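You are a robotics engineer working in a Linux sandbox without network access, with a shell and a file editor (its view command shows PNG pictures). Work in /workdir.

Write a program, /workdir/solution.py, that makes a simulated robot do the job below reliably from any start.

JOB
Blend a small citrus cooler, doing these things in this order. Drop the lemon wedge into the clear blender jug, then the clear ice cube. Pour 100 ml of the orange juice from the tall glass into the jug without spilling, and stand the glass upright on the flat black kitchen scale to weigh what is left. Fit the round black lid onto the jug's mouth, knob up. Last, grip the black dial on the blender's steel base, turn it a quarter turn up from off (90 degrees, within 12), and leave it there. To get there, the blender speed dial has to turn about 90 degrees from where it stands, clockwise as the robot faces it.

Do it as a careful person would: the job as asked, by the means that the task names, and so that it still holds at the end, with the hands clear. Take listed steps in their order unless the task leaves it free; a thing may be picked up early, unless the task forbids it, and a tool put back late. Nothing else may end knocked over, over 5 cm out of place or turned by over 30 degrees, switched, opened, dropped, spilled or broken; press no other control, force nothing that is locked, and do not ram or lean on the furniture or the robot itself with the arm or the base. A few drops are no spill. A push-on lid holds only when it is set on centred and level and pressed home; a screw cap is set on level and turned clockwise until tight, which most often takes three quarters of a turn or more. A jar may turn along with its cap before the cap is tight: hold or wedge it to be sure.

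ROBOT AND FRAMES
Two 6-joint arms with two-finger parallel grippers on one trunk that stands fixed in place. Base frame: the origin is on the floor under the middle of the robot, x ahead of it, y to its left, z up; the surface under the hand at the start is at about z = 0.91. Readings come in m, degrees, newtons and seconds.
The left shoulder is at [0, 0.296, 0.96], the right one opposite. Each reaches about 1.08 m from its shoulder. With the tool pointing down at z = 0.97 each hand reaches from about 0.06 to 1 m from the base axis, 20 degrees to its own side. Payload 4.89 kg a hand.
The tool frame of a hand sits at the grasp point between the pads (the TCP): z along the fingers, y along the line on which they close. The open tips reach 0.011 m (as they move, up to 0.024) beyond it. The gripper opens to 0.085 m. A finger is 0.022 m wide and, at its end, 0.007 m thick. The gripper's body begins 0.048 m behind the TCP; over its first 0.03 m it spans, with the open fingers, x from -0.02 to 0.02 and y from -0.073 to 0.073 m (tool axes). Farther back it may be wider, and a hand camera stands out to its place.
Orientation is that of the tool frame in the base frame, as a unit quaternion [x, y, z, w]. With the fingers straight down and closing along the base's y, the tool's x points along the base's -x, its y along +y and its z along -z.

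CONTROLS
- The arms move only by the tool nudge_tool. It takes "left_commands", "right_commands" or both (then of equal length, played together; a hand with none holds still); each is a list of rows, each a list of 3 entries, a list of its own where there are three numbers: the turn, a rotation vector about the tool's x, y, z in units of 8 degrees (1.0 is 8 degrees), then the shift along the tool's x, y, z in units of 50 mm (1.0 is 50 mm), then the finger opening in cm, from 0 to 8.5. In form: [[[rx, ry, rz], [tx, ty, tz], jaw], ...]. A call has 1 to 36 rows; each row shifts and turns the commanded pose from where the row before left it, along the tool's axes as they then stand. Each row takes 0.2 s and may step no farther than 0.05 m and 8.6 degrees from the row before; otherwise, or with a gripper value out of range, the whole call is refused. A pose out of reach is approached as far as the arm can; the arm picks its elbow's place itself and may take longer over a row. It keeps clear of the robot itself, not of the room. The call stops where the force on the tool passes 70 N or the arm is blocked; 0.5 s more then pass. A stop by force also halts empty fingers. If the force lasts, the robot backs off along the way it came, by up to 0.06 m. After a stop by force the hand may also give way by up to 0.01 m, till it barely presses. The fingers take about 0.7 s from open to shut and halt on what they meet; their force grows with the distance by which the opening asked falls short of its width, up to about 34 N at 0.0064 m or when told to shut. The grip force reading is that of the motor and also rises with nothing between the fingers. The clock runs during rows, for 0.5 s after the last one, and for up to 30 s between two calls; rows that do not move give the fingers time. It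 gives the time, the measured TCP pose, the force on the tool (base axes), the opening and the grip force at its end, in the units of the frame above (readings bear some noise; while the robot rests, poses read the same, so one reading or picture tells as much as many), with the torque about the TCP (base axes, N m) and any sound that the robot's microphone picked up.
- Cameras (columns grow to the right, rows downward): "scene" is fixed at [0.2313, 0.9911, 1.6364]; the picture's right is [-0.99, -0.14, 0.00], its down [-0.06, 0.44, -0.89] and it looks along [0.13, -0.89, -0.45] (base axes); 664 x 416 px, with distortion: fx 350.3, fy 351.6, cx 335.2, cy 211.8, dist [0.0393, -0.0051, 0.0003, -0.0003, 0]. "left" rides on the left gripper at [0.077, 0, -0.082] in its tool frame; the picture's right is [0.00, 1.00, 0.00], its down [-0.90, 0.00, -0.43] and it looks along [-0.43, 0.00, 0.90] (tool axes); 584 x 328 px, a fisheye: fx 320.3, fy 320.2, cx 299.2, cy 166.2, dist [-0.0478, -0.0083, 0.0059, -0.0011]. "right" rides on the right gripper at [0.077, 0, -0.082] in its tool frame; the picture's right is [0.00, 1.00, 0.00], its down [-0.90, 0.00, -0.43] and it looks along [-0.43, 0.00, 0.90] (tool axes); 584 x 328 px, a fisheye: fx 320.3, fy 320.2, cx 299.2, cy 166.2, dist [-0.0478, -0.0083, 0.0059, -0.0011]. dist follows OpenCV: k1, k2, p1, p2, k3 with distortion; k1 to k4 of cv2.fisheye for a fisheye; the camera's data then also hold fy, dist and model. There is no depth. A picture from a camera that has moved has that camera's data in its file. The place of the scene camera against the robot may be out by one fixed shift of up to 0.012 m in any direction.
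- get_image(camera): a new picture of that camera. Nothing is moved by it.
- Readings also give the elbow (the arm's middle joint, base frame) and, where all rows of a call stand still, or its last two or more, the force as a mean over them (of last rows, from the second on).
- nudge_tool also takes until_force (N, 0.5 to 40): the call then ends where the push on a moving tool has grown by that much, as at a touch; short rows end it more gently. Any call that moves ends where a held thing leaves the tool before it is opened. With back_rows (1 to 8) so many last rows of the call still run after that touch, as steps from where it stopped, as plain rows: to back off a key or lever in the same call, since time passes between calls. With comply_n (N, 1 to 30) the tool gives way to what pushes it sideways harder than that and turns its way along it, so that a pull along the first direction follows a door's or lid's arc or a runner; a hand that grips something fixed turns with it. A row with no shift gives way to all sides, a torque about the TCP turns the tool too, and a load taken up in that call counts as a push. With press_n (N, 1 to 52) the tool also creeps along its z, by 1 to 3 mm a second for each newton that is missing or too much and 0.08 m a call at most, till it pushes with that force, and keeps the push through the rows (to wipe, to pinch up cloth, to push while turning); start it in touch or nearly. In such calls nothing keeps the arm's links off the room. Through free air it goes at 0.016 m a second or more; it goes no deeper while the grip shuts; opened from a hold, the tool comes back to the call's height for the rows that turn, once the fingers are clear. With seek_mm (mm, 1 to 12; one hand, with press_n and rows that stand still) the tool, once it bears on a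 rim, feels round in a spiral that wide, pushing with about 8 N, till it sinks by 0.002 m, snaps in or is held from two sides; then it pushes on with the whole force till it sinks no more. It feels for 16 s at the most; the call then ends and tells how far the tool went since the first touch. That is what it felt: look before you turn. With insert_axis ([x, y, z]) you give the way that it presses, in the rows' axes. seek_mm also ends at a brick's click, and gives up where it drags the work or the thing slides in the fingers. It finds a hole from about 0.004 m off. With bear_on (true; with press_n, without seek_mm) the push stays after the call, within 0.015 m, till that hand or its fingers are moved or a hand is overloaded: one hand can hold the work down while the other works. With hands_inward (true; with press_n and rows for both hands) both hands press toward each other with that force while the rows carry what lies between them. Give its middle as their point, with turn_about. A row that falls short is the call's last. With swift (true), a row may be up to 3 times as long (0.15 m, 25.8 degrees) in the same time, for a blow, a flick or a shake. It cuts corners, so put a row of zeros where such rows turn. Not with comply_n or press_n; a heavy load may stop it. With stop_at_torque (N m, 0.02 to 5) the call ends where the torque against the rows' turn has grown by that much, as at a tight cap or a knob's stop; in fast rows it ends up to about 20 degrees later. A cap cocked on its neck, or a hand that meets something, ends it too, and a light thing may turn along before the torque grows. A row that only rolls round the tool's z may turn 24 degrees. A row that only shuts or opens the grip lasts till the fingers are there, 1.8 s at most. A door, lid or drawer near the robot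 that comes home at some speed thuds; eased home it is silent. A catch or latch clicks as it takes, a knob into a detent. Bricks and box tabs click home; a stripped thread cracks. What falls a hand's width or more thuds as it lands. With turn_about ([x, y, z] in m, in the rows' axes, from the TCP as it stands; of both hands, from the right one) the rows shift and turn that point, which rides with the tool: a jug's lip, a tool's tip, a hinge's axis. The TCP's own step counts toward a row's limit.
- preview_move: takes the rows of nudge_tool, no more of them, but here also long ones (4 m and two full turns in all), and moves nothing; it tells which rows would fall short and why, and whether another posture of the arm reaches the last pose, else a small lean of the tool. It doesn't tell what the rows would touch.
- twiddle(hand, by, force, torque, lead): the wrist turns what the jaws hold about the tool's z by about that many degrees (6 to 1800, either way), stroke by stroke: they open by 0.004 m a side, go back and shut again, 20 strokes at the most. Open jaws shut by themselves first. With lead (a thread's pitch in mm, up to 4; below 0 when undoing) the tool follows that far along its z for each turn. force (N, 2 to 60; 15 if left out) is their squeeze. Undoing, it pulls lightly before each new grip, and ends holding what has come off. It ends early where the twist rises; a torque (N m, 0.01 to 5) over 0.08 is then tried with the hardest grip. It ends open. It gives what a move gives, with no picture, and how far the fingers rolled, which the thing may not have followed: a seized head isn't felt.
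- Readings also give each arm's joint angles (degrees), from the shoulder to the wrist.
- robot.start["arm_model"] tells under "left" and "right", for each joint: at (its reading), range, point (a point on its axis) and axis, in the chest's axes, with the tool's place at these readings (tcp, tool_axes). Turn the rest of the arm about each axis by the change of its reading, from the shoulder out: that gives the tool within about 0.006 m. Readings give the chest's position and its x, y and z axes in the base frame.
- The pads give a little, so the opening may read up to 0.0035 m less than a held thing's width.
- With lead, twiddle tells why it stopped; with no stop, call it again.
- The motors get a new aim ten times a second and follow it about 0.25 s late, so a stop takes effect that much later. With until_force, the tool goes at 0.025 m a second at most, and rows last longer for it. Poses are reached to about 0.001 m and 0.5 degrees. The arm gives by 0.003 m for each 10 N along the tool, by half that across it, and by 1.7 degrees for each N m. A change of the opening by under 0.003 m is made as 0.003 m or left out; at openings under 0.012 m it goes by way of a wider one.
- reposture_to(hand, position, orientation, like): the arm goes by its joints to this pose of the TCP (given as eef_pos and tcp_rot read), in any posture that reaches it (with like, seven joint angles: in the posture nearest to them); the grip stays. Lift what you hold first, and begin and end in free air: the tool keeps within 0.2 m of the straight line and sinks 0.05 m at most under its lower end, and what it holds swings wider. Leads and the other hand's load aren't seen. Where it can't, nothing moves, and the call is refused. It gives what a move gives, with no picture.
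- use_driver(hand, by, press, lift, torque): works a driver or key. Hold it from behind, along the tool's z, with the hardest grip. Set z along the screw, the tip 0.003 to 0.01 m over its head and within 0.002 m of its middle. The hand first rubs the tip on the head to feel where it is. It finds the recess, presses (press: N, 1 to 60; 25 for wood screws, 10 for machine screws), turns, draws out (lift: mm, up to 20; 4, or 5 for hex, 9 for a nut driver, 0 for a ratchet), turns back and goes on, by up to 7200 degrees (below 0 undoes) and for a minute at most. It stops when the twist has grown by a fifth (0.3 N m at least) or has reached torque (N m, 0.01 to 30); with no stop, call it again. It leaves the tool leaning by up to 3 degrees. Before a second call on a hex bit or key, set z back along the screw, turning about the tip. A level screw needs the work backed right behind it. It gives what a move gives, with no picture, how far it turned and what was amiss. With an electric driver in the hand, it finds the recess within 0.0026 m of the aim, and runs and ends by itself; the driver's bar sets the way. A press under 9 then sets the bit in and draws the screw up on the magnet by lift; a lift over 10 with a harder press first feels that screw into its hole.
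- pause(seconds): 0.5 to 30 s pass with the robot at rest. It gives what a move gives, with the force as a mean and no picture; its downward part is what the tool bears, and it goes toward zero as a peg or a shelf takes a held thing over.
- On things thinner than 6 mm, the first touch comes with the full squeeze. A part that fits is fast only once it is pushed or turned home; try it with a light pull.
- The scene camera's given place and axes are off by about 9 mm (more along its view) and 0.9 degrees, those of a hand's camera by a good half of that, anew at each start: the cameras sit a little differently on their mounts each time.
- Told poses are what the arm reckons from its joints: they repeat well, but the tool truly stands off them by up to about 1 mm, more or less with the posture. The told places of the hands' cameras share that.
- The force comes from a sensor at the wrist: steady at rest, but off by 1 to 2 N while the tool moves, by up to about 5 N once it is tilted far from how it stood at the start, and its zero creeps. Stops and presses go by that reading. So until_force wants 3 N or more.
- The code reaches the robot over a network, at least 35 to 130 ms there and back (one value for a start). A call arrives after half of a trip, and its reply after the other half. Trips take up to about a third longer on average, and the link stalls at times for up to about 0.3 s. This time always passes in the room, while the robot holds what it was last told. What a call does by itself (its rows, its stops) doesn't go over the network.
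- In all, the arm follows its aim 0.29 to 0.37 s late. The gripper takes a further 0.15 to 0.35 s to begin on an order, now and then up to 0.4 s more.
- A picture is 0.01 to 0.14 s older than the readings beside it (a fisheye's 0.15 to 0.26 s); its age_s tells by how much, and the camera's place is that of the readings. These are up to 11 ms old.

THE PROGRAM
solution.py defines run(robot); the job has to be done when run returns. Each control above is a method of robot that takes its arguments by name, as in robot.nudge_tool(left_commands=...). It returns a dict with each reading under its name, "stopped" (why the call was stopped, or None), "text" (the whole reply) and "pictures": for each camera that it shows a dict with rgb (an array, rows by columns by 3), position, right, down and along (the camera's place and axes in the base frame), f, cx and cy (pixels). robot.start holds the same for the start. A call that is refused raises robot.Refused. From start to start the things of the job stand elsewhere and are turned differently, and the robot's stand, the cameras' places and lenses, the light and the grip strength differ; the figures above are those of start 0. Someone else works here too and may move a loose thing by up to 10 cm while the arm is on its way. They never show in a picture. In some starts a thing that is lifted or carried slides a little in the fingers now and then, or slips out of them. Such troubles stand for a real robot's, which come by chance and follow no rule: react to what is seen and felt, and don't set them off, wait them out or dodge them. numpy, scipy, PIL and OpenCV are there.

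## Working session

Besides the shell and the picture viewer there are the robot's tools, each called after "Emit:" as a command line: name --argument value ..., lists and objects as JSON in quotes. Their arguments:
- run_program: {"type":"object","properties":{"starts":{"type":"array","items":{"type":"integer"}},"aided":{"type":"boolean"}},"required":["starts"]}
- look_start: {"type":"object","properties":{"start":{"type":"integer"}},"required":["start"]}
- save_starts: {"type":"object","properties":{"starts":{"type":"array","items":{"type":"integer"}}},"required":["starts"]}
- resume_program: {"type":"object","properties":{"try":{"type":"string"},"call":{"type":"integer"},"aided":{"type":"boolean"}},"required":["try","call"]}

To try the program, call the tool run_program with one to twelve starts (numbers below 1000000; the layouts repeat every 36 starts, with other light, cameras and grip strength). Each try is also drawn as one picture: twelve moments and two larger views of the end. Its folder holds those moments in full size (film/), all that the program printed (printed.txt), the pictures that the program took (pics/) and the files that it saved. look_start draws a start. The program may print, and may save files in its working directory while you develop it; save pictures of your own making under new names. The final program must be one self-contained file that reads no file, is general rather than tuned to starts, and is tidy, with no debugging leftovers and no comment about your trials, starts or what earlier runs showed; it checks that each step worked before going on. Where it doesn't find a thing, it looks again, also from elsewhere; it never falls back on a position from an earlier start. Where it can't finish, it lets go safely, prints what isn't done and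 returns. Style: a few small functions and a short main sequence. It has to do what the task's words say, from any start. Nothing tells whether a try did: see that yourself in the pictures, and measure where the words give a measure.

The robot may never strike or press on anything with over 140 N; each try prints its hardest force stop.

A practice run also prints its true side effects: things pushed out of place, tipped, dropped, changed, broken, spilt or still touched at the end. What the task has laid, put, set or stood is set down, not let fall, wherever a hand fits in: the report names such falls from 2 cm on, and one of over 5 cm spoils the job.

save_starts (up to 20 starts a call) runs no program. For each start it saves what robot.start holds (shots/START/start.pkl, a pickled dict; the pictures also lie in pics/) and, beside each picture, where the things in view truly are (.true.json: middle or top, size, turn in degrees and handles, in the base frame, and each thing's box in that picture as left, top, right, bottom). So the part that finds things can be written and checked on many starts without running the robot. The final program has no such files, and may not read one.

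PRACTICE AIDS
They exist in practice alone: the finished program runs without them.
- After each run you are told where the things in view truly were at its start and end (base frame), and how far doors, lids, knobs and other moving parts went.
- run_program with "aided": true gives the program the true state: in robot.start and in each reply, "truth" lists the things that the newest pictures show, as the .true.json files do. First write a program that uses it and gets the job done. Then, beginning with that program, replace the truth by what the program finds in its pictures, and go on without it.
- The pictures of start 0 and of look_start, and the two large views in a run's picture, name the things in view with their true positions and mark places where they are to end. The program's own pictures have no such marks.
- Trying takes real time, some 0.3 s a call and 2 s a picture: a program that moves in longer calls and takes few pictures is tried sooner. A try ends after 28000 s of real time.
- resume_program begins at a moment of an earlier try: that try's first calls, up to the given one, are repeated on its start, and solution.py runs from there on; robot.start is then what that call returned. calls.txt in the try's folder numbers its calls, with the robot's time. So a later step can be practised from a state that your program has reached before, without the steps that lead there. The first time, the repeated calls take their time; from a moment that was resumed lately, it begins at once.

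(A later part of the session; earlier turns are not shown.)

```bash
cd /workdir; sed -n 1,420p solution.py
```

```text
"""Blend a citrus cooler: lemon, ice, 100 ml of juice, glass on the scale, lid, dial.

Things are found by fitting their outlines to the hand cameras' pictures. Moves are
checked against a simple model of the arms and of what stands on the counter.
Lengths are in metres and angles in degrees; places are in the base frame.
"""
from collections import namedtuple
from contextlib import suppress
from functools import lru_cache, partial
from itertools import product

import cv2
import numpy as np
from scipy.ndimage import map_coordinates
from scipy.optimize import least_squares
from scipy.sparse.csgraph import dijkstra
from scipy.spatial.distance import cdist
from scipy.spatial.transform import Rotation

COUNTER = 0.91
UP = np.array([0.0, 0.0, 1.0])

# Sizes of the things of the job; heights are above the floor.
JUG_RADIUS, JUG_TOP = 0.068, COUNTER + 0.355
DIAL_HEIGHT, DIAL_OUT, DIAL_SLOPE = COUNTER + 0.084, 0.081, 3.4
GLASS_RADIUS, GLASS_HEIGHT, GLASS_DEPTH = 0.032, 0.15, 0.138
LID_RADIUS, LID_TOP, LID_PLUG = 0.073, COUNTER + 0.025, 0.012
PAN_TOP, PAN_BEHIND = COUNTER + 0.018, 0.018
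ICE_SIDE = 0.025

Pose = namedtuple("Pose", "p R")


class Trouble(Exception):
    """A step did not go as it should."""


class NoWay(Trouble):
    """A move was not begun, for want of room or reach."""


def unit(v):
    return v / (np.linalg.norm(v, axis=-1, keepdims=True) + 1e-12)


def toward(heading):
    """The level direction with this heading."""
    a = np.radians(heading)
    return np.stack([np.cos(a), np.sin(a), 0 * a], -1)


def heading_of(v):
    return np.degrees(np.arctan2(v[1], v[0]))


def at(xy, z):
    return np.array([xy[0], xy[1], z])


def apart(a, b):
    """The level distance between two places."""
    return np.hypot(a[0] - b[0], a[1] - b[1])


def bore(height):
    """The glass's inner radius at this height over its floor."""
    return 0.0276 + 0.03 * height


def level_hand(heading, pitch=0.0, roll=0.0):
    """Tool axes for fingers that point along a heading, with the camera on top."""
    forward = Rotation.from_euler("ZYX", [heading, pitch, roll], degrees=True).as_matrix()
    return forward @ np.array([[0.0, 0, 1], [0, -1, 0], [1, 0, 0]])


def hanging_hand(heading, lean=0.0, cant=0.0):
    """Tool axes for fingers that point down, the camera behind; they lean along the heading and cant across it."""
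    return level_hand(heading, 90 - lean, 180) @ Rotation.from_euler("x", cant, degrees=True).as_matrix()


def backed(pose, distance):
    return Pose(pose.p - distance * pose.R[:, 2], pose.R)


def raised(pose, height):
    return Pose(pose.p + height * UP, pose.R)


def between(a, b, shares):
    """Poses at these shares of the way from a to b."""
    turn = Rotation.from_matrix(a.R.T @ b.R).as_rotvec()
    turns = Rotation.from_rotvec(shares[:, None] * turn).as_matrix()
    return [Pose(a.p + k * (b.p - a.p), a.R @ r) for k, r in zip(shares, turns)]


def line(a, b, speed=0.2, spin=38.0, ease=False):
    """Poses from a to b, one for each row of 0.2 s."""
    angle = np.degrees(Rotation.from_matrix(a.R.T @ b.R).magnitude())
    seconds = max(np.linalg.norm(b.p - a.p) / speed, angle / spin)
    count = int(np.ceil(5 * seconds * (1.5 if ease else 1))) + (2 if ease else 0)
    s = np.linspace(0, 1, max(count, 1) + 1)[1:]
    return between(a, b, s * s * (3 - 2 * s) if ease else s)


def chain(poses, **pace):
    return [pose for a, b in zip(poses, poses[1:]) for pose in line(a, b, **pace)]


# ---------------------------------------------------------------- arms

CAMERA = np.array([0.077, 0.0, -0.082])
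CAMERA_TILT = 25.5
OPEN = 0.085
NO_LOAD = np.zeros((0, 4))

# Joint angles by which the wrist swings over between its two postures, all in front of the counter.
TO_LEVEL_POSTURE = [(33, -15, 0, 85, 40, -20, 10), (51, -25, 0, 114, -1, -141, 0)]
TO_HANGING_POSTURE = [(29, 15, 0, 45, 215, -25, -125), (29, 0, 0, 60, 130, 25, -45), (30, -20, 0, 80, 71, 94, 20)]


def tip_reach(gap):
    """How far the finger tips stand beyond the TCP at this opening."""
    return 0.024 - 0.013 * (gap / OPEN) ** 2.5


def hand_balls(gap):
    """Balls (x, y, z, radius) in tool axes that cover the gripper and its camera."""
    tip, half = tip_reach(gap), gap / 2
    finger = [(x * (0.011 - r), half + r - 0.001, tip - z, r)
              for x in (-1, 1) for z, r in ((0.005, 0.005), (0.017, 0.0065), (0.03, 0.008))]
    finger += [(0, half + 0.012, tip - 0.046, 0.017), (0, 0.035 + 0.23 * gap, -0.058, 0.021),
               (0, 0.043, -0.082, 0.023)]
    body = [(0, 0, -0.08, 0.032), (0, 0, -0.115, 0.043), (0, 0, -0.155, 0.045), (0, 0, -0.2, 0.045),
            (0, 0, -0.26, 0.044), (0.082, 0, -0.092, 0.032), (0.055, 0, -0.125, 0.025)]
    return np.array(finger + [(x, -y, z, r) for x, y, z, r in finger] + body)


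def block(xy, radius, top, half=(0.0, 0.0), bottom=0.0):
    """An upright obstacle: a rectangle of these half sides, grown by the radius."""
    return [xy[0], xy[1], half[0], half[1], radius, bottom, top]


def distance_to(blocks, points):
    """The distance from each point to the nearest block; below zero inside one."""
    b, p = np.array(blocks), points[..., None, :]
    side = np.linalg.norm(np.maximum(np.abs(p[..., :2] - b[:, :2]) - b[:, 2:4], 0), axis=-1) - b[:, 4]
    over = np.maximum(p[..., 2] - b[:, 6], b[:, 5] - p[..., 2])
    outside = np.hypot(np.maximum(side, 0), np.maximum(over, 0))
    return (outside + np.minimum(np.maximum(side, over), 0)).min(-1)


class Arm:
    """One arm with its gripper and camera."""

    def __init__(self, robot, name):
        self.robot, self.name = robot, name
        self.side = 1 if name == "left" else -1
        self.reply = robot.start
        self.model, self.chest = robot.start["arm_model"][name], np.array(robot.start["chest position"])
        self.shoulder = self.chest + self.model["point"][0]
        self.opening = OPEN
        self.load = NO_LOAD
        self.taken_at = None
        self.slid = 0.0  # how far the held thing has slid down in the fingers
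        self.mounts = []
        self.other = None

    @property
    def pose(self):
        axes = Rotation.from_quat(self.reply[self.name + "_tcp_rot"]).as_matrix()
        return Pose(np.array(self.reply[self.name + "_eef_pos"]), axes)

    @property
    def gap(self):
        return self.reply[self.name + "_finger_gap"]

    @property
    def flipped(self):
        """Whether the wrist is in its posture for a level hand."""
        return self.reply[self.name + "_joint angles"][5] < 0

    @property
    def home(self):
        """A pose in front of the counter that overlooks it and leaves room for the other arm."""
        if self.flipped:
            return Pose(np.array([0.33, -0.17, 1.25]), level_hand(0))
        if self.side > 0:
            return Pose(np.array([0.32, 0.36, 1.34]), hanging_hand(-25, 12))
        return Pose(np.array([0.29, -0.15, 1.34]), hanging_hand(10, 12))

    def distance(self, pose):
        return np.linalg.norm(self.pose.p - pose.p)

    def heading_to(self, place):
        """The heading of the arm's plane when the hand is over this place."""
        d = place[:2] - self.shoulder[:2]
        return heading_of(d) + self.side * np.degrees(np.arcsin(min(0.134 / np.linalg.norm(d), 1)))

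    def skeleton(self, p, R):
        """Elbow and wrist joints for these tool poses, and whether the joints can take them."""
        z = R[:, :, 2]
        wrist3 = p - 0.242 * z
        d = wrist3 - self.shoulder
        span = np.hypot(d[:, 0], d[:, 1])
        plane = np.degrees(np.arctan2(d[:, 1], d[:, 0]) + self.side * np.arcsin(np.minimum(0.134 / span, 1)))
        across = toward(plane + 90)
        link = unit(np.cross(z, across)) * (-1 if self.flipped else 1)
        wrist2 = wrist3 - 0.1 * link
        wrist1 = wrist2 + 0.127 * self.side * across
        out, high = ((wrist1 - self.shoulder) * toward(plane)).sum(1), wrist1[:, 2] - self.shoulder[2]
        reach = np.hypot(out, high)
        rise = np.arctan2(high, out) + np.arccos(np.clip((0.425**2 + reach**2 - 0.392**2) / (0.85 * reach), -1, 1))
        elbow = self.shoulder + 0.425 * (np.cos(rise)[:, None] * toward(plane) + np.sin(rise)[:, None] * UP)
        forearm, bend = (np.degrees(np.arctan2(v[:, 2], (v * toward(plane)).sum(1))) for v in (wrist1 - elbow, link))
        unwound = ((R[:, :, 0] * link).sum(1) < np.cos(np.radians(10))) & ((bend - forearm + 155) % 360 < 338)
        able = (span > 0.17) & (reach < 0.81) & (reach > 0.17) & unwound & (np.abs((z * across).sum(1)) < 0.96)
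        return elbow - 0.138 * self.side * across, elbow, wrist1, wrist2, wrist3, able

    def balls(self, poses, gap):
        """Centres and radii of balls that cover the arm at each pose, and which poses it can take."""
        p, R = np.array([q.p for q in poses]), np.array([q.R for q in poses])
        housing, elbow, wrist1, wrist2, wrist3, able = self.skeleton(p, R)
        hand = np.vstack([hand_balls(gap), self.load])
        links = [(a + s * (b - a), radius) for a, b, steps, radius in [
            (housing, self.shoulder + housing - elbow, (0, 0.2, 0.4), 0.066),
            (elbow, wrist1, np.linspace(0, 0.9, 10), 0.042),
            (wrist1, wrist2, (-0.15, 0.25, 0.65), 0.042),
            (wrist2, wrist3, (-0.2, 0.25, 0.65), 0.042)] for s in steps]
        centres, radii = zip(*links)
        centres = np.concatenate([p[:, None] + hand[:, :3] @ R.transpose(0, 2, 1), np.stack(centres, 1)], 1)
        return centres, np.r_[hand[:, 3], radii], able

    def clearance(self, poses, blocks, gap=None):
        """The free room round the arm at each pose; -1 where it cannot take the pose."""
        centres, radii, able = self.balls(poses, self.gap if gap is None else gap)
        others, sizes, _ = self.other.balls([self.other.pose], OPEN)
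        big = sizes > 0.015
        to_other = (np.linalg.norm(centres[:, :, None] - others[0, big], axis=-1) - sizes[big]).min(-1) - 0.02
        room = np.minimum(distance_to(blocks, centres), to_other) - radii
        return np.where(able, room.min(1), -1.0)

    def commands(self, poses):
        """The rows that lead from the present pose through these."""
        rows = []
        for last, pose in zip([self.pose] + poses, poses):
            turn = Rotation.from_matrix(last.R.T @ pose.R).as_rotvec(degrees=True)
            shift = last.R.T @ (pose.p - last.p)
            rows.append([(turn / 8).tolist(), (shift / 0.05).tolist(), 100 * self.opening])
        return {self.name + "_commands": rows}

    def reaches(self, poses):
        """Whether the robot expects to get through these poses without falling short."""
        spaced = poses[::-1][::1 + len(poses) // 37][::-1]
        return "would fall short" not in self.robot.preview_move(**self.commands(spaced))["text"]

    def follow(self, poses, **options):
        """Play the poses as rows; gives the reason if the robot stopped on the way."""
        if not self.reaches(poses):
            raise NoWay(f"the {self.name} hand cannot reach where it is to go")
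        for first in range(0, len(poses), 36):
            self.reply = self.robot.nudge_tool(**self.commands(poses[first:first + 36]), **options)
            stopped = self.reply["stopped"]
            if stopped:
                if "left the tool" in stopped:
                    self.jaws(self.opening)
                return stopped
        return None

    def move(self, poses):
        """Play the poses and make sure that the hand got to the last one."""
        stopped = self.follow(poses)
        if not stopped and 0.002 < self.distance(poses[-1]) < 0.03:
            stopped = self.follow(line(self.pose, poses[-1], speed=0.1))
        if stopped or self.distance(poses[-1]) > 0.008:
            raise Trouble(f"the {self.name} hand did not get where it was sent ({stopped})")

    def go(self, goal, **pace):
        self.move(line(self.pose, goal, **pace))

    def feel(self, goal, force, speed=0.025):
        """Creep toward the goal; tells whether the hand met something first."""
        return bool(self.follow(line(self.pose, goal, speed), until_force=force))

    def jaws(self, opening):
        self.opening = opening
        self.reply = self.robot.nudge_tool(**{self.name + "_commands": [[[0, 0, 0], [0, 0, 0], 100 * opening]]})

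    def wait(self, seconds):
        self.reply = self.robot.pause(seconds=seconds)

    def grip(self, name, widths, load=NO_LOAD):
        """Shut the fingers on a thing and make sure that they hold something of its width."""
        self.jaws(0)
        if not widths[0] < self.gap < widths[1]:
            raise Trouble(f"the fingers shut to {self.gap:.3f} m, not on the {name}")
        self.taken_at, self.load = self.pose, load

    def release(self, opening):
        self.taken_at, self.load, self.slid = None, NO_LOAD, 0.0
        self.jaws(opening)

    @property
    def holding(self):
        return self.taken_at is not None and self.gap > 0.008

    def waypoints(self, goal, count, roundabout):
        """Poses that a route may pass: behind and above its ends, strewn between them and, if roundabout, at home."""
        low, high = sorted((self.pose, goal), key=lambda end: end.p[2])
        ends = [self.pose, goal, self.home if roundabout else Pose(at(low.p, high.p[2]), high.R)]
        poses = ends + [step(end, d) for end in ends[:2] for step in (backed, raised) for d in (0.03, 0.08, 0.16)]
        rng = np.random.default_rng(0)
        for _ in range(count):
            a, b = (ends[i] for i in rng.choice(3, 2, replace=False, p=[0.4, 0.4, 0.2]))
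            along, turned = np.clip(rng.uniform(-0.3, 1.3) + rng.normal(0, [0, 0.5]), 0, 1)
            aside = rng.uniform([-0.14 if roundabout else -0.04, -0.1, -0.03], [0.05, 0.1, 0.16]) * rng.uniform(0.3, 1)
            tilt = Rotation.from_rotvec(rng.normal(0, 0.1, 3) * (not self.flipped)).as_matrix()
            poses.append(Pose(a.p + along * (b.p - a.p) + aside, between(a, b, np.array([turned]))[0].R @ tilt))
        return poses

    def route(self, nodes, blocks, margin):
        """The shortest way from the first node to the second that keeps the margin from the blocks, or None."""
        ends = list(zip(nodes[:2], self.clearance(nodes[:2], blocks)))

        def clear(poses):
            points = np.array([pose.p for pose in poses])
            near = [max(room, -0.03) + 0.15 * np.linalg.norm(points - end.p, axis=1) for end, room in ends]
            return self.clearance(poses, blocks) > np.minimum(np.minimum(*near) - 0.003, margin)

        nodes = nodes[:2] + [node for node, free in zip(nodes[2:], clear(nodes[2:])) if free][:400]
        p, R = np.array([q.p for q in nodes]), np.array([q.R.ravel() for q in nodes])
        length, passed = cdist(p, p) + 0.1 * cdist(R, R), set()
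        cost = 0.02 + length + length**2 * len(nodes) / 150
        for _ in range(400):
            before, way = dijkstra(cost, indices=1, return_predecessors=True)[1], [0]
            while way[-1] != 1 and before[0] >= 0:
                way.append(before[way[-1]])
            for i, j in set(zip(way, way[1:])) - passed:
                passed.add((i, j))
                if not clear(line(nodes[i], nodes[j], speed=0.07, spin=20)).all():
                    cost[i, j] = cost[j, i] = np.inf
            if np.isfinite(cost[way[:-1], way[1:]]).all():
                return [nodes[i] for i in way] if len(way) > 1 else None
        return None

    def travel(self, goal, blocks, speed=0.2, **pace):
        """Go to the goal clear of the blocks: slowly where it is narrow, and with a load over the counter if it can."""
        if self.distance(goal) < 0.002 and np.abs(self.pose.R - goal.R).max() < 0.01:
            return None
        searches = [(0.03, 0), (0.025, 200), (0.015, 0), (0.015, 600), (0.008, 0), (0.008, 1500)]
        for roundabout, (margin, count) in [*product([False], searches[:4] * self.holding), *product([True], searches)]:
            way = self.route(self.waypoints(goal, count, roundabout), blocks, margin)
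            if way and self.reaches(way[1:]):
                return self.move(chain(way, speed=min(speed, 8 * margin), **pace))
        raise NoWay(f"there is no clear way for the {self.name} hand")

    def change_posture(self, stages):
        """Go through these sets of joint angles."""
        for joints in stages:
            p, axes = np.array(self.model["tcp"]), Rotation.from_matrix(np.transpose(self.model["tool_axes"]))
            for point, axis, angle in zip(*(np.array(column)[::-1] for column in (
                    self.model["point"], self.model["axis"], np.subtract(joints, self.model["at"])))):
                turn = Rotation.from_rotvec(angle * axis, degrees=True)
                p, axes = point + turn.apply(p - point), turn * axes
            self.reply = self.robot.reposture_to(hand=self.name, position=(self.chest + p).tolist(),
                                                 orientation=axes.as_quat().tolist(), like=list(joints))
            if self.reply["stopped"]:
                raise Trouble(f"the {self.name} arm was stopped while it changed its posture")

    def view(self, reply):
        """The hand camera's picture in a reply; the first few also tell how the camera sits on the hand."""
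        picture = reply["pictures"][self.name]
        if len(self.mounts) < 5 and self.gap > OPEN - 0.001:
            self.mounts.append(camera_mount(View(picture, self.pose, self.gap, np.zeros(6))))
        return View(picture, self.pose, self.gap, np.median(self.mounts or [np.zeros(6)], axis=0))

    def look(self):
        self.wait(0.5)  # pictures lag behind the readings
        return self.view(self.robot.get_image(camera=self.name))


def viewpoint(target, heading, pitch, distance):
    """The pose of a hanging hand whose camera looks at the target from this side and distance."""
    axes = hanging_hand(heading, 90 - CAMERA_TILT - pitch)
    return Pose(target - distance * level_hand(heading, pitch)[:, 2] - axes @ CAMERA, axes)


# ---------------------------------------------------------------- pictures

class View:
    """A picture from a hand's fisheye camera, corrected for how the camera sits on its mount."""

    def __init__(self, picture, pose, gap, mount):
        self.pose = pose
        self.focal = np.array([picture["f"], picture["fy"]])
        self.middle = np.array([picture["cx"], picture["cy"]]) - 0.5
        self.bend = [*picture["dist"][::-1], 1]
        self.rgb = cv2.GaussianBlur(np.asarray(picture["rgb"], np.float32), (0, 0), 0.7)
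        self.shade = np.log(self.rgb.mean(2) + 12)
        self.warmth = (self.rgb[..., :2].mean(2) - self.rgb[..., 2]) / (self.rgb.max(2) + 20)
        self.remount(mount)
        self.free = np.pad(np.ones(np.subtract(self.shade.shape, 6), np.float32), 3)
        for solid in finger_solids(gap):
            self.free *= self.outside(pose.p + solid @ pose.R.T)

    def remount(self, mount):
        """Shift and turn the camera from its place on the hand; both in tool axes."""
        tilt = Rotation.from_euler("y", -CAMERA_TILT, degrees=True).as_matrix()
        axes = Rotation.from_rotvec(mount[3:]).as_matrix() @ tilt @ np.array([[0.0, -1, 0], [1, 0, 0], [0, 0, 1]])
        self.eye, self.axes = self.pose.p + self.pose.R @ (CAMERA + mount[:3]), self.pose.R @ axes
        return self

    def pixels(self, points):
        q = (points - self.eye) @ self.axes
        r = np.hypot(q[..., 0], q[..., 1]) + 1e-12
        angle = np.minimum(np.arctan2(r, q[..., 2]), 1.3)
        return self.middle + self.focal * q[..., :2] * (angle * np.polyval(self.bend, angle**2) / r)[..., None]

    def ground(self, pixels, z):
        """Where the rays through these pixels meet the level plane at height z."""
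        d = (np.asarray(pixels, float) - self.middle) / self.focal
```

```bash
cd /workdir; for s in 523 524 527 529 532; do echo == $s; grep -n -m1 reposture runs/044_start$s/calls.txt; ls runs/044_start$s/pics | grep png | tr '\n' ' '; echo; done
```

```text
== 523
92:92 101.7 s reposture_to
000_left.png 000_right.png 000_scene.png 009_left.png 011_right.png 017_left.png 023_left.png 030_left.png 057_left.png 059_right.png 065_left.png 072_left.png 098_left.png 101_right.png 103_left.png 105_right.png 114_right.png 119_right.png 127_right.png 133_right.png 142_right.png 153_right.png 161_right.png 175_right.png 181_left.png 183_right.png 188_left.png 193_left.png 200_left.png 208_left.png 231_right.png 253_right.png 
== 524
97:97 109.0 s reposture_to
000_left.png 000_right.png 000_scene.png 009_left.png 011_right.png 017_left.png 027_right.png 034_right.png 060_left.png 063_right.png 071_left.png 078_left.png 105_left.png 107_right.png 109_left.png 111_right.png 120_right.png 125_right.png 130_right.png 136_right.png 144_right.png 149_right.png 156_right.png 167_right.png 173_right.png 189_right.png 194_left.png 197_right.png 202_left.png 207_left.png 214_left.png 221_left.png 244_right.png 267_right.png 
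== 527
85:85 101.9 s reposture_to
000_left.png 000_right.png 000_scene.png 010_left.png 012_right.png 018_right.png 025_right.png 050_left.png 053_right.png 061_right.png 068_right.png 093_left.png 095_right.png 098_left.png 100_right.png 109_right.png 114_right.png 122_right.png 128_right.png 137_right.png 148_right.png 154_right.png 168_right.png 174_left.png 176_right.png 181_left.png 186_left.png 193_left.png 199_left.png 201_right.png 204_left.png 206_right.png 211_left.png 216_left.png 223_left.png 233_left.png 260_right.png 284_right.png 
== 529
93:93 104.8 s reposture_to
000_left.png 000_right.png 000_scene.png 009_left.png 012_right.png 018_left.png 024_left.png 031_left.png 059_left.png 061_right.png 067_left.png 074_left.png 098_left.png 101_right.png 106_left.png 108_right.png 117_right.png 122_right.png 130_right.png 136_right.png 143_right.png 154_right.png 160_right.png 176_right.png 182_left.png 184_right.png 189_left.png 194_left.png 201_left.png 211_left.png 234_right.png 259_right.png 
== 532
85:85 96.6 s reposture_to
000_left.png 000_right.png 000_scene.png 009_left.png 011_right.png 019_right.png 026_right.png 050_left.png 053_right.png 059_right.png 066_right.png 090_left.png 093_right.png 095_left.png 097_right.png 106_right.png 111_right.png 119_right.png 125_right.png 132_right.png 143_right.png 151_right.png 165_right.png 171_left.png 173_right.png 178_left.png 184_left.png 190_left.png 200_left.png 223_right.png 248_right.png 
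```

```bash
cd /workdir; sed -n 420,860p solution.py
```

```text
        d = (np.asarray(pixels, float) - self.middle) / self.focal
        bent = angle = np.linalg.norm(d, axis=-1, keepdims=True)
        for _ in range(6):
            angle = bent / np.polyval(self.bend, angle**2)
        ray = np.concatenate([unit(d) * np.sin(angle), np.cos(angle)], -1) @ self.axes.T
        return self.eye + ray * (z - self.eye[2]) / np.minimum(ray[..., 2:], -1e-3)

    def outside(self, solid, margin=3):
        """A mask of the pixels that do not show the convex solid with these corners."""
        mask = np.ones_like(self.shade)
        ahead = solid[unit(solid - self.eye) @ self.axes[:, 2] > 0.3]
        if len(ahead) > 2:
            hull = cv2.convexHull(self.pixels(ahead).round().astype(np.int32))
            cv2.polylines(cv2.fillConvexPoly(mask, hull, 0), [hull], True, 0, 2 * margin)
        return mask

    def edges(self, outline):
        """Pixels of an outline's points and the picture's direction to the outline's outer side."""
        ends = self.pixels(outline)
        along = unit(ends[..., 1, :] - ends[..., 0, :])
        return ends[..., 0, :], along[..., ::-1] * [-1, 1]

    def steps(self, image, outline, width):
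        """How much the image rises outward across each point of the outline, and whether that is in view."""
        spots, outward = self.edges(outline)
        return sample(image, spots + width * outward) - sample(image, spots - width * outward), sample(self.free, spots)


def sample(image, spots):
    return map_coordinates(image, [spots[..., 1], spots[..., 0]], order=1)


def finger_solids(gap):
    """Corners of two convex solids for each finger, in tool axes."""
    tip, half = tip_reach(gap), gap / 2
    parts = [[(x, half + y, tip - z) for x in (-width, width) for y, z in section] for width, section in [
        (0.012, [(-0.001, -0.001), (0.008, -0.001), (0.022, 0.04), (-0.001, 0.04)]),
        (0.02, [(-0.022, 0.045), (0.035, 0.045), (0.05, 0.065), (-0.022, 0.065)])]]
    return [np.array(part) * [1, side, 1] for part in parts for side in (1, -1)]


def path(points):
    """An outline through these points: each is paired with one a little farther on."""
    return np.stack([points[..., :-1, :], points[..., :-1, :] + 0.01 * np.diff(points, axis=-2)], -2) \
        + np.diff(points, axis=-2)[..., None, :] / 2


def polygon(corners, spacing):
    """The outline of a closed polygon; seen from outside, it runs anticlockwise."""
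    corners = np.array(corners, float)
    return np.concatenate([path(np.linspace(a, b, 2 + int(np.linalg.norm(b - a) / spacing)))
                           for a, b in zip(corners, np.roll(corners, -1, 0))])


def arc(radius, z, headings):
    """The outline of a level circle round the origin, at these headings."""
    return np.stack([radius * toward(headings + turn) for turn in (0, 0.2)], -2) + z * UP


def camera_mount(view):
    """How the camera sits on the hand, from the bright sides of the open finger tips."""
    sides = [[(0.0115, a, -0.026), (0.0115, b, -0.026), (0.0115, b, 0.0081), (0.0115, a, 0.0081)]
             for a, b in ((0.0439, 0.0491), (-0.0491, -0.0439))]
    strips = view.pose.p + np.concatenate([polygon(side, 0.0012) for side in sides]) @ view.pose.R.T
    shifts = np.array(list(product(np.arange(-0.015, 0.0151, 0.001), repeat=3)))
    step, _ = view.steps(np.exp(view.shade / 2), strips[::3] - (shifts @ view.pose.R.T)[:, None, None], 1.5)
    mount = np.r_[shifts[np.tanh(step / 1.8).mean(1).argmin()], 0, 0, 0]
    for reach in (4, 3, 2):
        spots, outward = view.remount(mount).edges(strips)
        offsets = np.arange(-reach, reach + 0.1, 0.25)
        profile = sample(np.exp(view.shade), spots[:, None] + offsets[:, None] * outward[:, None])
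        fall = profile[:, :-4] - profile[:, 4:]
        found = spots + offsets[fall.argmax(1) + 2, None] * outward
        good = (fall.max(1) > 2) & (fall.argmax(1) > 0) & (fall.argmax(1) < fall.shape[1] - 1)

        def misfit(m):
            return np.r_[((view.remount(m).pixels(strips[:, 0]) - found) * outward).sum(1)[good], m[3:] / 0.005]
        mount = least_squares(misfit, mount, loss="soft_l1", f_scale=0.3, x_scale=0.001).x
    return mount


# ---------------------------------------------------------------- finding things

def agreement(views, image, outline, contrast):
    """A score from -1 to 1 for each row of parameters: does the image step up outward across its outline?"""
    def score(rows, blur):
        total, seen = 0.0, 0.0
        for view in views:
            points = outline(view, rows)
            away = np.linalg.norm(points[:, :1, 0] - view.eye, axis=-1, keepdims=True)
            step, free = view.steps(getattr(view, image), points, np.maximum(1.0, 0.8 * blur * view.focal[0] / away))
            total, seen = total + (np.tanh(step / contrast) * free).mean(1), seen + free.mean(1)
        return total / np.maximum(seen + 0.05, 0.45 * len(views) ** 0.5)
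    return score


def grid(*ranges):
    """All rows of parameters within these (low, high, step) ranges."""
    return np.stack(np.meshgrid(*[np.arange(a, b + 1e-9, step) for a, b, step in ranges]), -1).reshape(-1, len(ranges))


def around(place, reach, step):
    """A square grid of places round this one."""
    return place[:2] + grid(*[(-reach, reach, step)] * 2)


def with_each(places, *values):
    """Rows of parameters: each place with each of these values."""
    return np.c_[np.repeat(places, len(values), axis=0), np.tile(values, len(places))]


def best_fit(score, rows, steps):
    """The row of parameters that scores best, refined by ever finer steps, and its score."""
    values = np.concatenate([score(part, steps[0]) for part in np.array_split(rows, 1 + len(rows) // 2000)])
    moves, fits = grid(*[(-1, 1, 1)] * len(steps)), []
    for _ in range(3):
        row, step = rows[values.argmax()], np.array(steps, float)
        values[np.linalg.norm(rows[:, :2] - row[:2], axis=1) < 2.5 * steps[0]] = -9
        while step[0] > 0.00015:
            for _ in range(4):
                row = row + step * moves[(score(row + step * moves, step[0]) - 1e-6 * np.abs(moves).sum(1)).argmax()]
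            step /= 2
        fits.append((score(row[None], 0)[0], row))
    return max(fits, key=lambda fit: fit[0])[::-1]


def placed(outline, rows):
    """The outline moved to each row's x and y, and turned by its third entry if it has one."""
    turns = Rotation.from_euler("z", rows[:, 2] if rows.shape[1] > 2 else 0 * rows[:, 0], degrees=True).as_matrix()
    return outline @ turns.transpose(0, 2, 1)[:, None] + (rows[:, :2] @ np.eye(2, 3))[:, None, None]


def drum_outline(view, places, foot, top, counts):
    """The outline of an upright drum at each place; its foot and top are (radius, height)."""
    to_eye = view.eye[:2] - places
    facing = heading_of(to_eye.T)[:, None]
    half = np.degrees(np.arccos(np.minimum(top[0] / np.linalg.norm(to_eye, axis=1, keepdims=True), 0.75)))
    near, side, far = ((np.arange(count) + 0.5) / max(count, 1) for count in counts)
    headings = np.hstack([half * (2 * near - 1), half + 0 * side, half + (360 - 2 * half) * far, 0 * side - half])
    share = np.r_[0 * near, side, 1 + 0 * far, side]
    onward = np.repeat([[0.2, 0], [0, 0.01], [0.2, 0], [0, -0.01]], np.array(counts)[[0, 1, 2, 1]], axis=0)
    points = []
    for turn, rise in (0 * onward.T, onward.T):
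        radius, z = ((a + (b - a) * (share + rise))[..., None] for a, b in zip(foot, top))
        points.append(radius * toward(facing + headings + turn) + z * UP)
    return np.stack(points, -2) + (places @ np.eye(2, 3))[:, None, None]


def plate_outline():
    """The black plate round the dial, from the blender's axis."""
    axes = Rotation.from_euler("y", DIAL_SLOPE - 90, degrees=True).as_matrix()
    return arc(0.0362, 0, np.arange(0, 360, 10)) @ axes.T + [-0.0785, 0, DIAL_HEIGHT - 0.0005]


def fit_blender(views, places):
    """Where the blender's axis stands, from the dial's plate and the black collar on the steel."""
    def outline(view, rows):
        collar = drum_outline(view, rows, (0.052, COUNTER + 0.15), (0.052, COUNTER + 0.17), (14, 0, 0))
        return np.concatenate([placed(plate_outline(), rows), collar], 1)
    return best_fit(agreement(views, "shade", outline, 0.5), places, (0.006, 0.006))


def fit_lid(views, places):
    """The middle of the black lid's underside: on the counter, or at any height if the places have one."""
    def outline(view, rows):
        base = rows[:, 2:] if rows.shape[1] > 2 else COUNTER
        return drum_outline(view, rows[:, :2], (LID_RADIUS, base + 0.0123), (LID_RADIUS, base + 0.0218), (20, 0, 24))
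    steps = (0.002, 0.002, 0.002) if places.shape[1] > 2 else (0.006, 0.006)
    return best_fit(agreement(views, "shade", outline, 0.2), places, steps)


def fit_scale(views, places):
    """The scale's middle and turn, from its dark slab and its bright display."""
    corners = [(1, 1), (-1, 1), (-1, -1), (1, -1)]
    slab = polygon([(x * 0.109, y * 0.084, PAN_TOP - 0.003) for x, y in corners], 0.022)
    display = polygon([(x * 0.0126 - 0.0856, y * 0.0304, PAN_TOP) for x, y in corners[::-1]], 0.007)
    outline = np.concatenate([slab, display])
    score = agreement(views, "shade", lambda view, rows: placed(outline, rows), 0.3)
    return best_fit(score, with_each(places, -12, 0, 12), (0.008, 0.008, 6))


def juice_agreement(views, base, counts):
    """The score of rows (x, y, depth) for the orange column in a glass whose foot is at this height."""
    def outline(view, rows):
        depth, floor = rows[:, 2:], base + GLASS_HEIGHT - GLASS_DEPTH
        return drum_outline(view, rows[:, :2], (bore(0) - 0.0006, floor), (bore(depth) - 0.0006, floor + depth), counts)
    return agreement(views, "warmth", outline, -0.2)


def fit_juice(views, places, base=COUNTER):
    """Where the glass stands and how deep its juice is."""
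    rows = with_each(places, *np.arange(0.02, 0.13, 0.02))
    row, score = best_fit(juice_agreement(views, base, (10, 12, 14)), rows, (0.008, 0.008, 0.008))
    return row, score * (row[2] > 0.025)


def fit_depth(view, foot):
    """How deep the juice is in a glass whose foot is known to be here, from the far edge of its surface."""
    rows = with_each(foot[None, :2], *np.arange(0.002, GLASS_DEPTH, 0.0002))
    scores = juice_agreement([view], foot[2], (0, 0, 30))(rows, 0)
    return rows[scores.argmax(), 2], scores.max()


def fit_pointer(view, dial):
    """How far the white stripe on the dial is turned clockwise from straight up."""
    axes = level_hand(0, DIAL_SLOPE)
    stripe = polygon([(0.003, -0.0012, 0), (0.003, 0.0012, 0), (0.014, 0.0012, 0), (0.014, -0.0012, 0)], 0.0015)
    middle = dial - 0.024 * axes[:, 2]
    score = agreement([view], "shade", lambda view, rows: middle + placed(stripe, rows) @ axes.T, -0.5)
    row, fit = best_fit(score, grid((-0.003, 0.003, 0.001), (-0.003, 0.003, 0.001), (-30, 150, 5)), (0.001, 0.001, 5))
    return row[2], fit


def counter_mask(view, corner, blocks):
    """A mask of the pixels that show the bare counter, whose front right corner is given."""
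    rows, columns = np.indices(view.shade.shape)
    ground = view.ground(np.stack([columns, rows], -1), COUNTER)
    near = np.linalg.norm(ground - view.eye, axis=-1) < 0.9
    mask = view.free * near * (ground[..., :2] > corner + [0.009, 0.025]).all(-1)
    outward = toward(np.arange(7.5, 360, 15))
    for x, y, half_x, half_y, radius, bottom, top in blocks:
        ring = [x, y, 0] + np.sign(outward) * [half_x, half_y, 0] + (radius + 0.002) * outward
        mask *= view.outside(np.vstack([ring + max(bottom, COUNTER) * UP, ring + top * UP]))
    return cv2.erode(mask, np.ones((3, 3)))


def yellow_patches(view):
    """The outlines, in pixels, of yellow patches of a lemon wedge's size, with and without their darker parts."""
    red, green, blue = view.rgb.transpose(2, 0, 1)
    yellow = view.counter * (2 * green - red - blue) / (view.rgb.max(2) + 20) > 0.15
    brightest = cv2.dilate(green * yellow, np.ones((81, 81)))
    for share in (0.3, 0.55):
        mask = cv2.medianBlur(np.uint8(yellow & (green > share * brightest)), 3)
        mask = cv2.morphologyEx(mask, cv2.MORPH_CLOSE, np.ones((9, 9)))
        for contour in cv2.findContours(mask, cv2.RETR_EXTERNAL, cv2.CHAIN_APPROX_NONE)[0]:
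            if 5e-4 < cv2.contourArea(np.float32(view.ground(contour[:, 0], COUNTER + 0.012)[:, :2])) < 4e-3:
                yield contour[:, 0]


def fit_wedge(view, patch):
    """The middle and turn of the wedge that has this outline, and the share of it that shows and fits."""
    along, across = np.radians(grid((0, 180, 15), (0, 75, 15))).T
    radius = 0.0265 * np.abs(np.sin(along))**0.85
    wedge = np.c_[0.036 * np.cos(along), radius * np.cos(across) - 0.0105, radius * np.sin(across) + COUNTER]
    ways = toward(np.arange(0, 360, 15))[:, :2]
    outermost = patch[(patch @ ways.T).argmax(0)]
    cut_off = sample(view.counter, outermost + 2.5 * ways) < 0.5
    middle = view.ground(patch, COUNTER + 0.012).mean(0)

    def misfit(row):
        spots = view.pixels(placed(wedge[:, None], row[None])[0, :, 0])
        over = (spots @ ways.T).max(0) - (outermost * ways).sum(1) + 0.5
        return np.where(cut_off & (over > 0), 0.1, 1) * over * np.linalg.norm(middle - view.eye) / view.focal[0]
    fits = [least_squares(misfit, [*middle[:2], turn], loss="soft_l1", f_scale=0.001, x_scale=[1, 1, 2000])
            for turn in range(0, 360, 90)]
    fit = min(fits, key=lambda fit: fit.cost)
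    return fit.x, np.mean(~cut_off / (1 + (fit.fun / 0.003)**4))


def fit_lemon(views, places):
    """The wedge's middle and turn, from the view that shows it best."""
    fits = [fit_wedge(view, patch) for view in views for patch in yellow_patches(view)]
    fits = [fit for fit in fits if apart(places.T, fit[0]).min() < 0.015]
    return max(fits, key=lambda fit: fit[1], default=(None, 0.0))


def glints(view):
    """How much each pixel of the bare counter stands out as a fine line, from 0 to 1, and where that can be told."""
    grey = np.sqrt(view.rgb.mean(2) + 30)
    fine = cv2.GaussianBlur((grey - cv2.GaussianBlur(grey, (0, 0), 1.2))**2, (0, 0), 0.6)
    glare = view.rgb.min(2) > max(0.97 * np.percentile(view.rgb.min(2), 99.8), 180)
    shown = view.counter * ~glare
    return shown * fine / (fine + 6 * np.median(fine[~glare]) + 0.006), shown


def fit_ice(views, places):
    """The ice cube's middle and turn: its edges glint, and the counter round it is smooth."""
    half = ICE_SIDE / 2 - 0.001
    wire = np.array([np.roll([a, b, c], k) for a, b, c, k in product((-0.7, 0, 0.7), (-1, 1), (-1, 1), range(3))])
    ring = np.r_[0.031 * toward(np.arange(0, 360, 20)), 0.038 * toward(np.arange(10, 360, 20))]
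    points = np.r_[half * wire, ring] + (COUNTER + ICE_SIDE / 2) * UP
    layers = [(view, *glints(view)) for view in views]
    behind_edge = places[:, 0].min() + half

    @lru_cache(None)
    def softened(k, width):
        return cv2.GaussianBlur(layers[k][1], (0, 0), width) if width else layers[k][1]

    def score(rows, blur):
        total = seen = 0.0
        for k, (view, _, mask) in enumerate(layers):
            spots = view.pixels(placed(points[:, None], rows)[:, :, 0])
            glint, shown = (np.reshape(sample(image, spots), (len(rows), 2, -1)).mean(2)
                            for image in (softened(k, round(400 * blur)), mask))
            weight = (0.25 / np.linalg.norm(rows[:, :2] @ np.eye(2, 3) + COUNTER * UP - view.eye, axis=1))**2
            total = total + weight * (glint[:, 0] - 1.3 * glint[:, 1] * shown[:, 0] / (shown[:, 1] + 0.01))
            seen = seen + weight * np.sqrt(shown[:, 0])
        return total / np.maximum(seen, 0.6) * (rows[:, 0] > behind_edge)
    return best_fit(score, with_each(places, 0, 45), (0.004, 0.004, 24))


# ---------------------------------------------------------------- the kitchen

# For each thing: how it is fitted, the least score that counts as seen, and the room that it takes.
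FINDERS = {"blender": (fit_blender, 0.36, 0.0), "scale": (fit_scale, 0.3, 0.06), "lid": (fit_lid, 0.66, 0.06),
           "glass": (fit_juice, 0.42, 0.015), "lemon": (fit_lemon, 0.35, 0.0), "ice": (fit_ice, 0.2, 0.005)}

# Blocks that stand for each thing, round its own place. The blender's include the appliances beside it.
SHAPES = {
    "blender": [block((0, 0), 0.087, 1.06), block((0, 0), 0.07, JUG_TOP + 0.002),
                block((-0.09, 0), 0.018, 1.013, bottom=0.975), block((-0.08, 0), 0.004, 1.03, (0, 0.033), 0.958),
                block((0, -0.08), 0.012, 1.25, (0, 0.03), 1.115),
                block((0.125, -0.025), 0.035, COUNTER + 0.007), block((0.19, -0.065), 0.045, COUNTER + 0.007),
                block((0.118, 0.418), 0.09, 1.13), block((0.118, 0.31), 0.025, 1.11), block((0.02, 0.36), 0.02, 0.96),
                block((-0.15, 0.515), 0.045, 0.99, (0, 0.015))],
    "scale": [block((0, 0), 0, PAN_TOP + 0.002, (0.11, 0.085))],
    "lid": [block((0, 0), LID_RADIUS + 0.001, LID_TOP), block((0, 0), 0.026, LID_TOP + 0.015)],
    "glass": [block((0, 0), GLASS_RADIUS + 0.001, COUNTER + GLASS_HEIGHT)],
    "lemon": [block((0, 0), 0.036, COUNTER + 0.025)],
    "ice": [block((0, 0), 0.016, COUNTER + ICE_SIDE)],
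    "weighed glass": [block((0, 0), GLASS_RADIUS + 0.003, PAN_TOP + GLASS_HEIGHT)],
    "fitted lid": [block((0, 0), LID_RADIUS + 0.002, JUG_TOP + 0.028)]}

# The counter's front edge, the wall behind it and the tall cabinet at its right end, from the blender's nook.
EDGE, WALL, CABINET = -0.247, 0.38, -0.503
ROBOT_POST = [block((-0.11, 0), 0.04, 1.5), block((-0.06, 0), 0.1, 1.62, bottom=1.48)]


class Kitchen:
    """The two arms, and where the things stand as far as their cameras have shown."""

    def __init__(self, robot):
        self.left, self.right = self.arms = Arm(robot, "left"), Arm(robot, "right")
        self.left.other, self.right.other = self.right, self.left
        self.views = [arm.view(robot.start) for arm in self.arms]
        self.empty_views = []  # those that did not show a thing where it was believed to be
        self.places = {}
        self.loose = ["scale", "lid", "glass", "lemon", "ice"]  # what is still on the counter
        self.juice_to_keep = None

    @property
    def blender(self):
        return self.places["blender"]

    @property
    def dial(self):
        """The middle of the dial's plate."""
        return at(self.blender - [DIAL_OUT, 0], DIAL_HEIGHT)

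    @property
    def pan(self):
        """The middle of the scale's pan."""
        return at(self.places["scale"], PAN_TOP) + PAN_BEHIND * toward(self.places["scale"][2])

    def things(self, *without):
        return [np.add(part, [*place[:2], 0, 0, 0, 0, 0])
                for name, place in self.places.items() if name not in without for part in SHAPES[name]]

    def blocks(self, *without):
        """All that the arms have to keep clear of, but for the named things."""
        if "blender" not in self.places:
            return ROBOT_POST + [block((1.45, 0), 0, JUG_TOP, (1, 2))]
        x, y = self.blender
        room = [block((x + WALL + 1, 0), 0, 3, (1, 2)), block((x + EDGE + 1, y + CABINET - 1), 0, 3, (1, 1))]
        counter = [] if "counter" in without else [block((x + EDGE + 1, 0), 0, COUNTER, (1, 2))]
        return ROBOT_POST + room + counter + self.things(*without)

    def sight(self, name, views, reach=None):
        """Tell whether the views show a thing, anywhere or within reach of its last place; if so, note where."""
        fit, least, room = FINDERS[name]
        if name == "blender":
            places = grid((0.49, 0.85, 0.006), (-0.25, 0.28, 0.006))  # where both hands can work at it
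        else:
            places = self.blender + grid((EDGE, 0.2, 0.006), (CABINET + 0.03, 0.5, 0.006))
            places = places[distance_to(self.things(name), places @ np.eye(2, 3) + COUNTER * UP) > room]
        if reach:
            places = places[apart(places.T, self.places[name]) < reach]
        if name in ("lemon", "ice"):
            corner = self.blender + [EDGE - (0.04 if name == "lemon" else 0), CABINET]
            for view in views:
                view.counter = counter_mask(view, corner, self.things(name))
        place, score = fit(views, places)
        if score > least:
            self.places[name] = place
        return score > least

    def go_home(self, arm):
        if arm.opening < OPEN and not arm.holding:
            opening_room = arm.clearance([arm.pose], self.blocks(), OPEN)[0]
            if opening_room < 0.01:
                arm.travel(arm.home, self.blocks())
            arm.release(OPEN)
        arm.travel(arm.home, self.blocks())

    def close_look(self, arm, target, heading, distance, *without):
        """A picture of the target from a free place with a clear line of sight, near this heading and distance."""
        self.go_home(arm.other)
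        options = grid((-110, 85, 15), (32, 85, 13), (distance, distance + 0.12, 0.06))
        poses = [viewpoint(target, *option) for option in options]
        eyes = np.array([pose.p + pose.R @ CAMERA for pose in poses])
        sight_lines = target + (eyes - target)[:, None] * np.linspace(0.12, 1, 12)[:, None]
        hidden = np.maximum(0.018 - distance_to(self.things(*without) + ROBOT_POST, sight_lines).min(1), 0)
        tried = sum(np.linalg.norm(eyes - view.eye, axis=1) < 0.08 for view in self.empty_views)
        cramped = arm.clearance(poses, self.blocks()) < 0.015
        cost = np.abs(options - [heading, 56, 0]) @ [0.007, 0.01, 3] + 100 * hidden + tried + 9 * cramped
        for choice in cost.argsort()[:5]:
            with suppress(NoWay):
                arm.travel(poses[choice], self.blocks())
                return arm.look()
        raise NoWay(f"the {arm.name} hand has no place to look from")

    def find(self, name):
        """Tell whether a thing shows anywhere on the counter; look from one more place after another until it does."""
        middle = self.places.get("blender", np.array([0.6, 0.0]))
        for ahead, turn in ((-0.12, 0), (-0.03, -40)):
            for aside, heading in ((0.04, -15), (0.16, -40), (0.28, -10), (-0.06, 0), (-0.18, -15), (-0.3, 10)):
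                if self.sight(name, self.views):
                    return True
                arm = self.left if aside > 0 or self.right.flipped else self.right
                target = at(middle + [ahead, aside], COUNTER)
                with suppress(NoWay):
                    self.views.append(self.close_look(arm, target, heading + turn * arm.side, 0.33))
        return self.sight(name, self.views)

    def need(self, name):
        if not self.find(name):
            raise Trouble(f"the {name} is not to be seen")

    def overlook(self):
        """Take both hands home and bring the places of the larger things up to date."""
        for arm in sorted(self.arms, key=lambda arm: -apart(arm.pose.p, arm.home.p)):
            self.go_home(arm)
        self.views, self.empty_views = self.empty_views + [arm.look() for arm in self.arms], []
        for name in ("scale", "lid", "glass"):
            if name in self.loose:
                self.sight(name, self.views, 0.13 if name in self.places else None)

    def inspect(self, arm, name):
        """Look at a thing from close by until a picture shows it where it is believed to be."""
        for heading in (-20, -65, 25, -35):
            before = self.places[name]
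```

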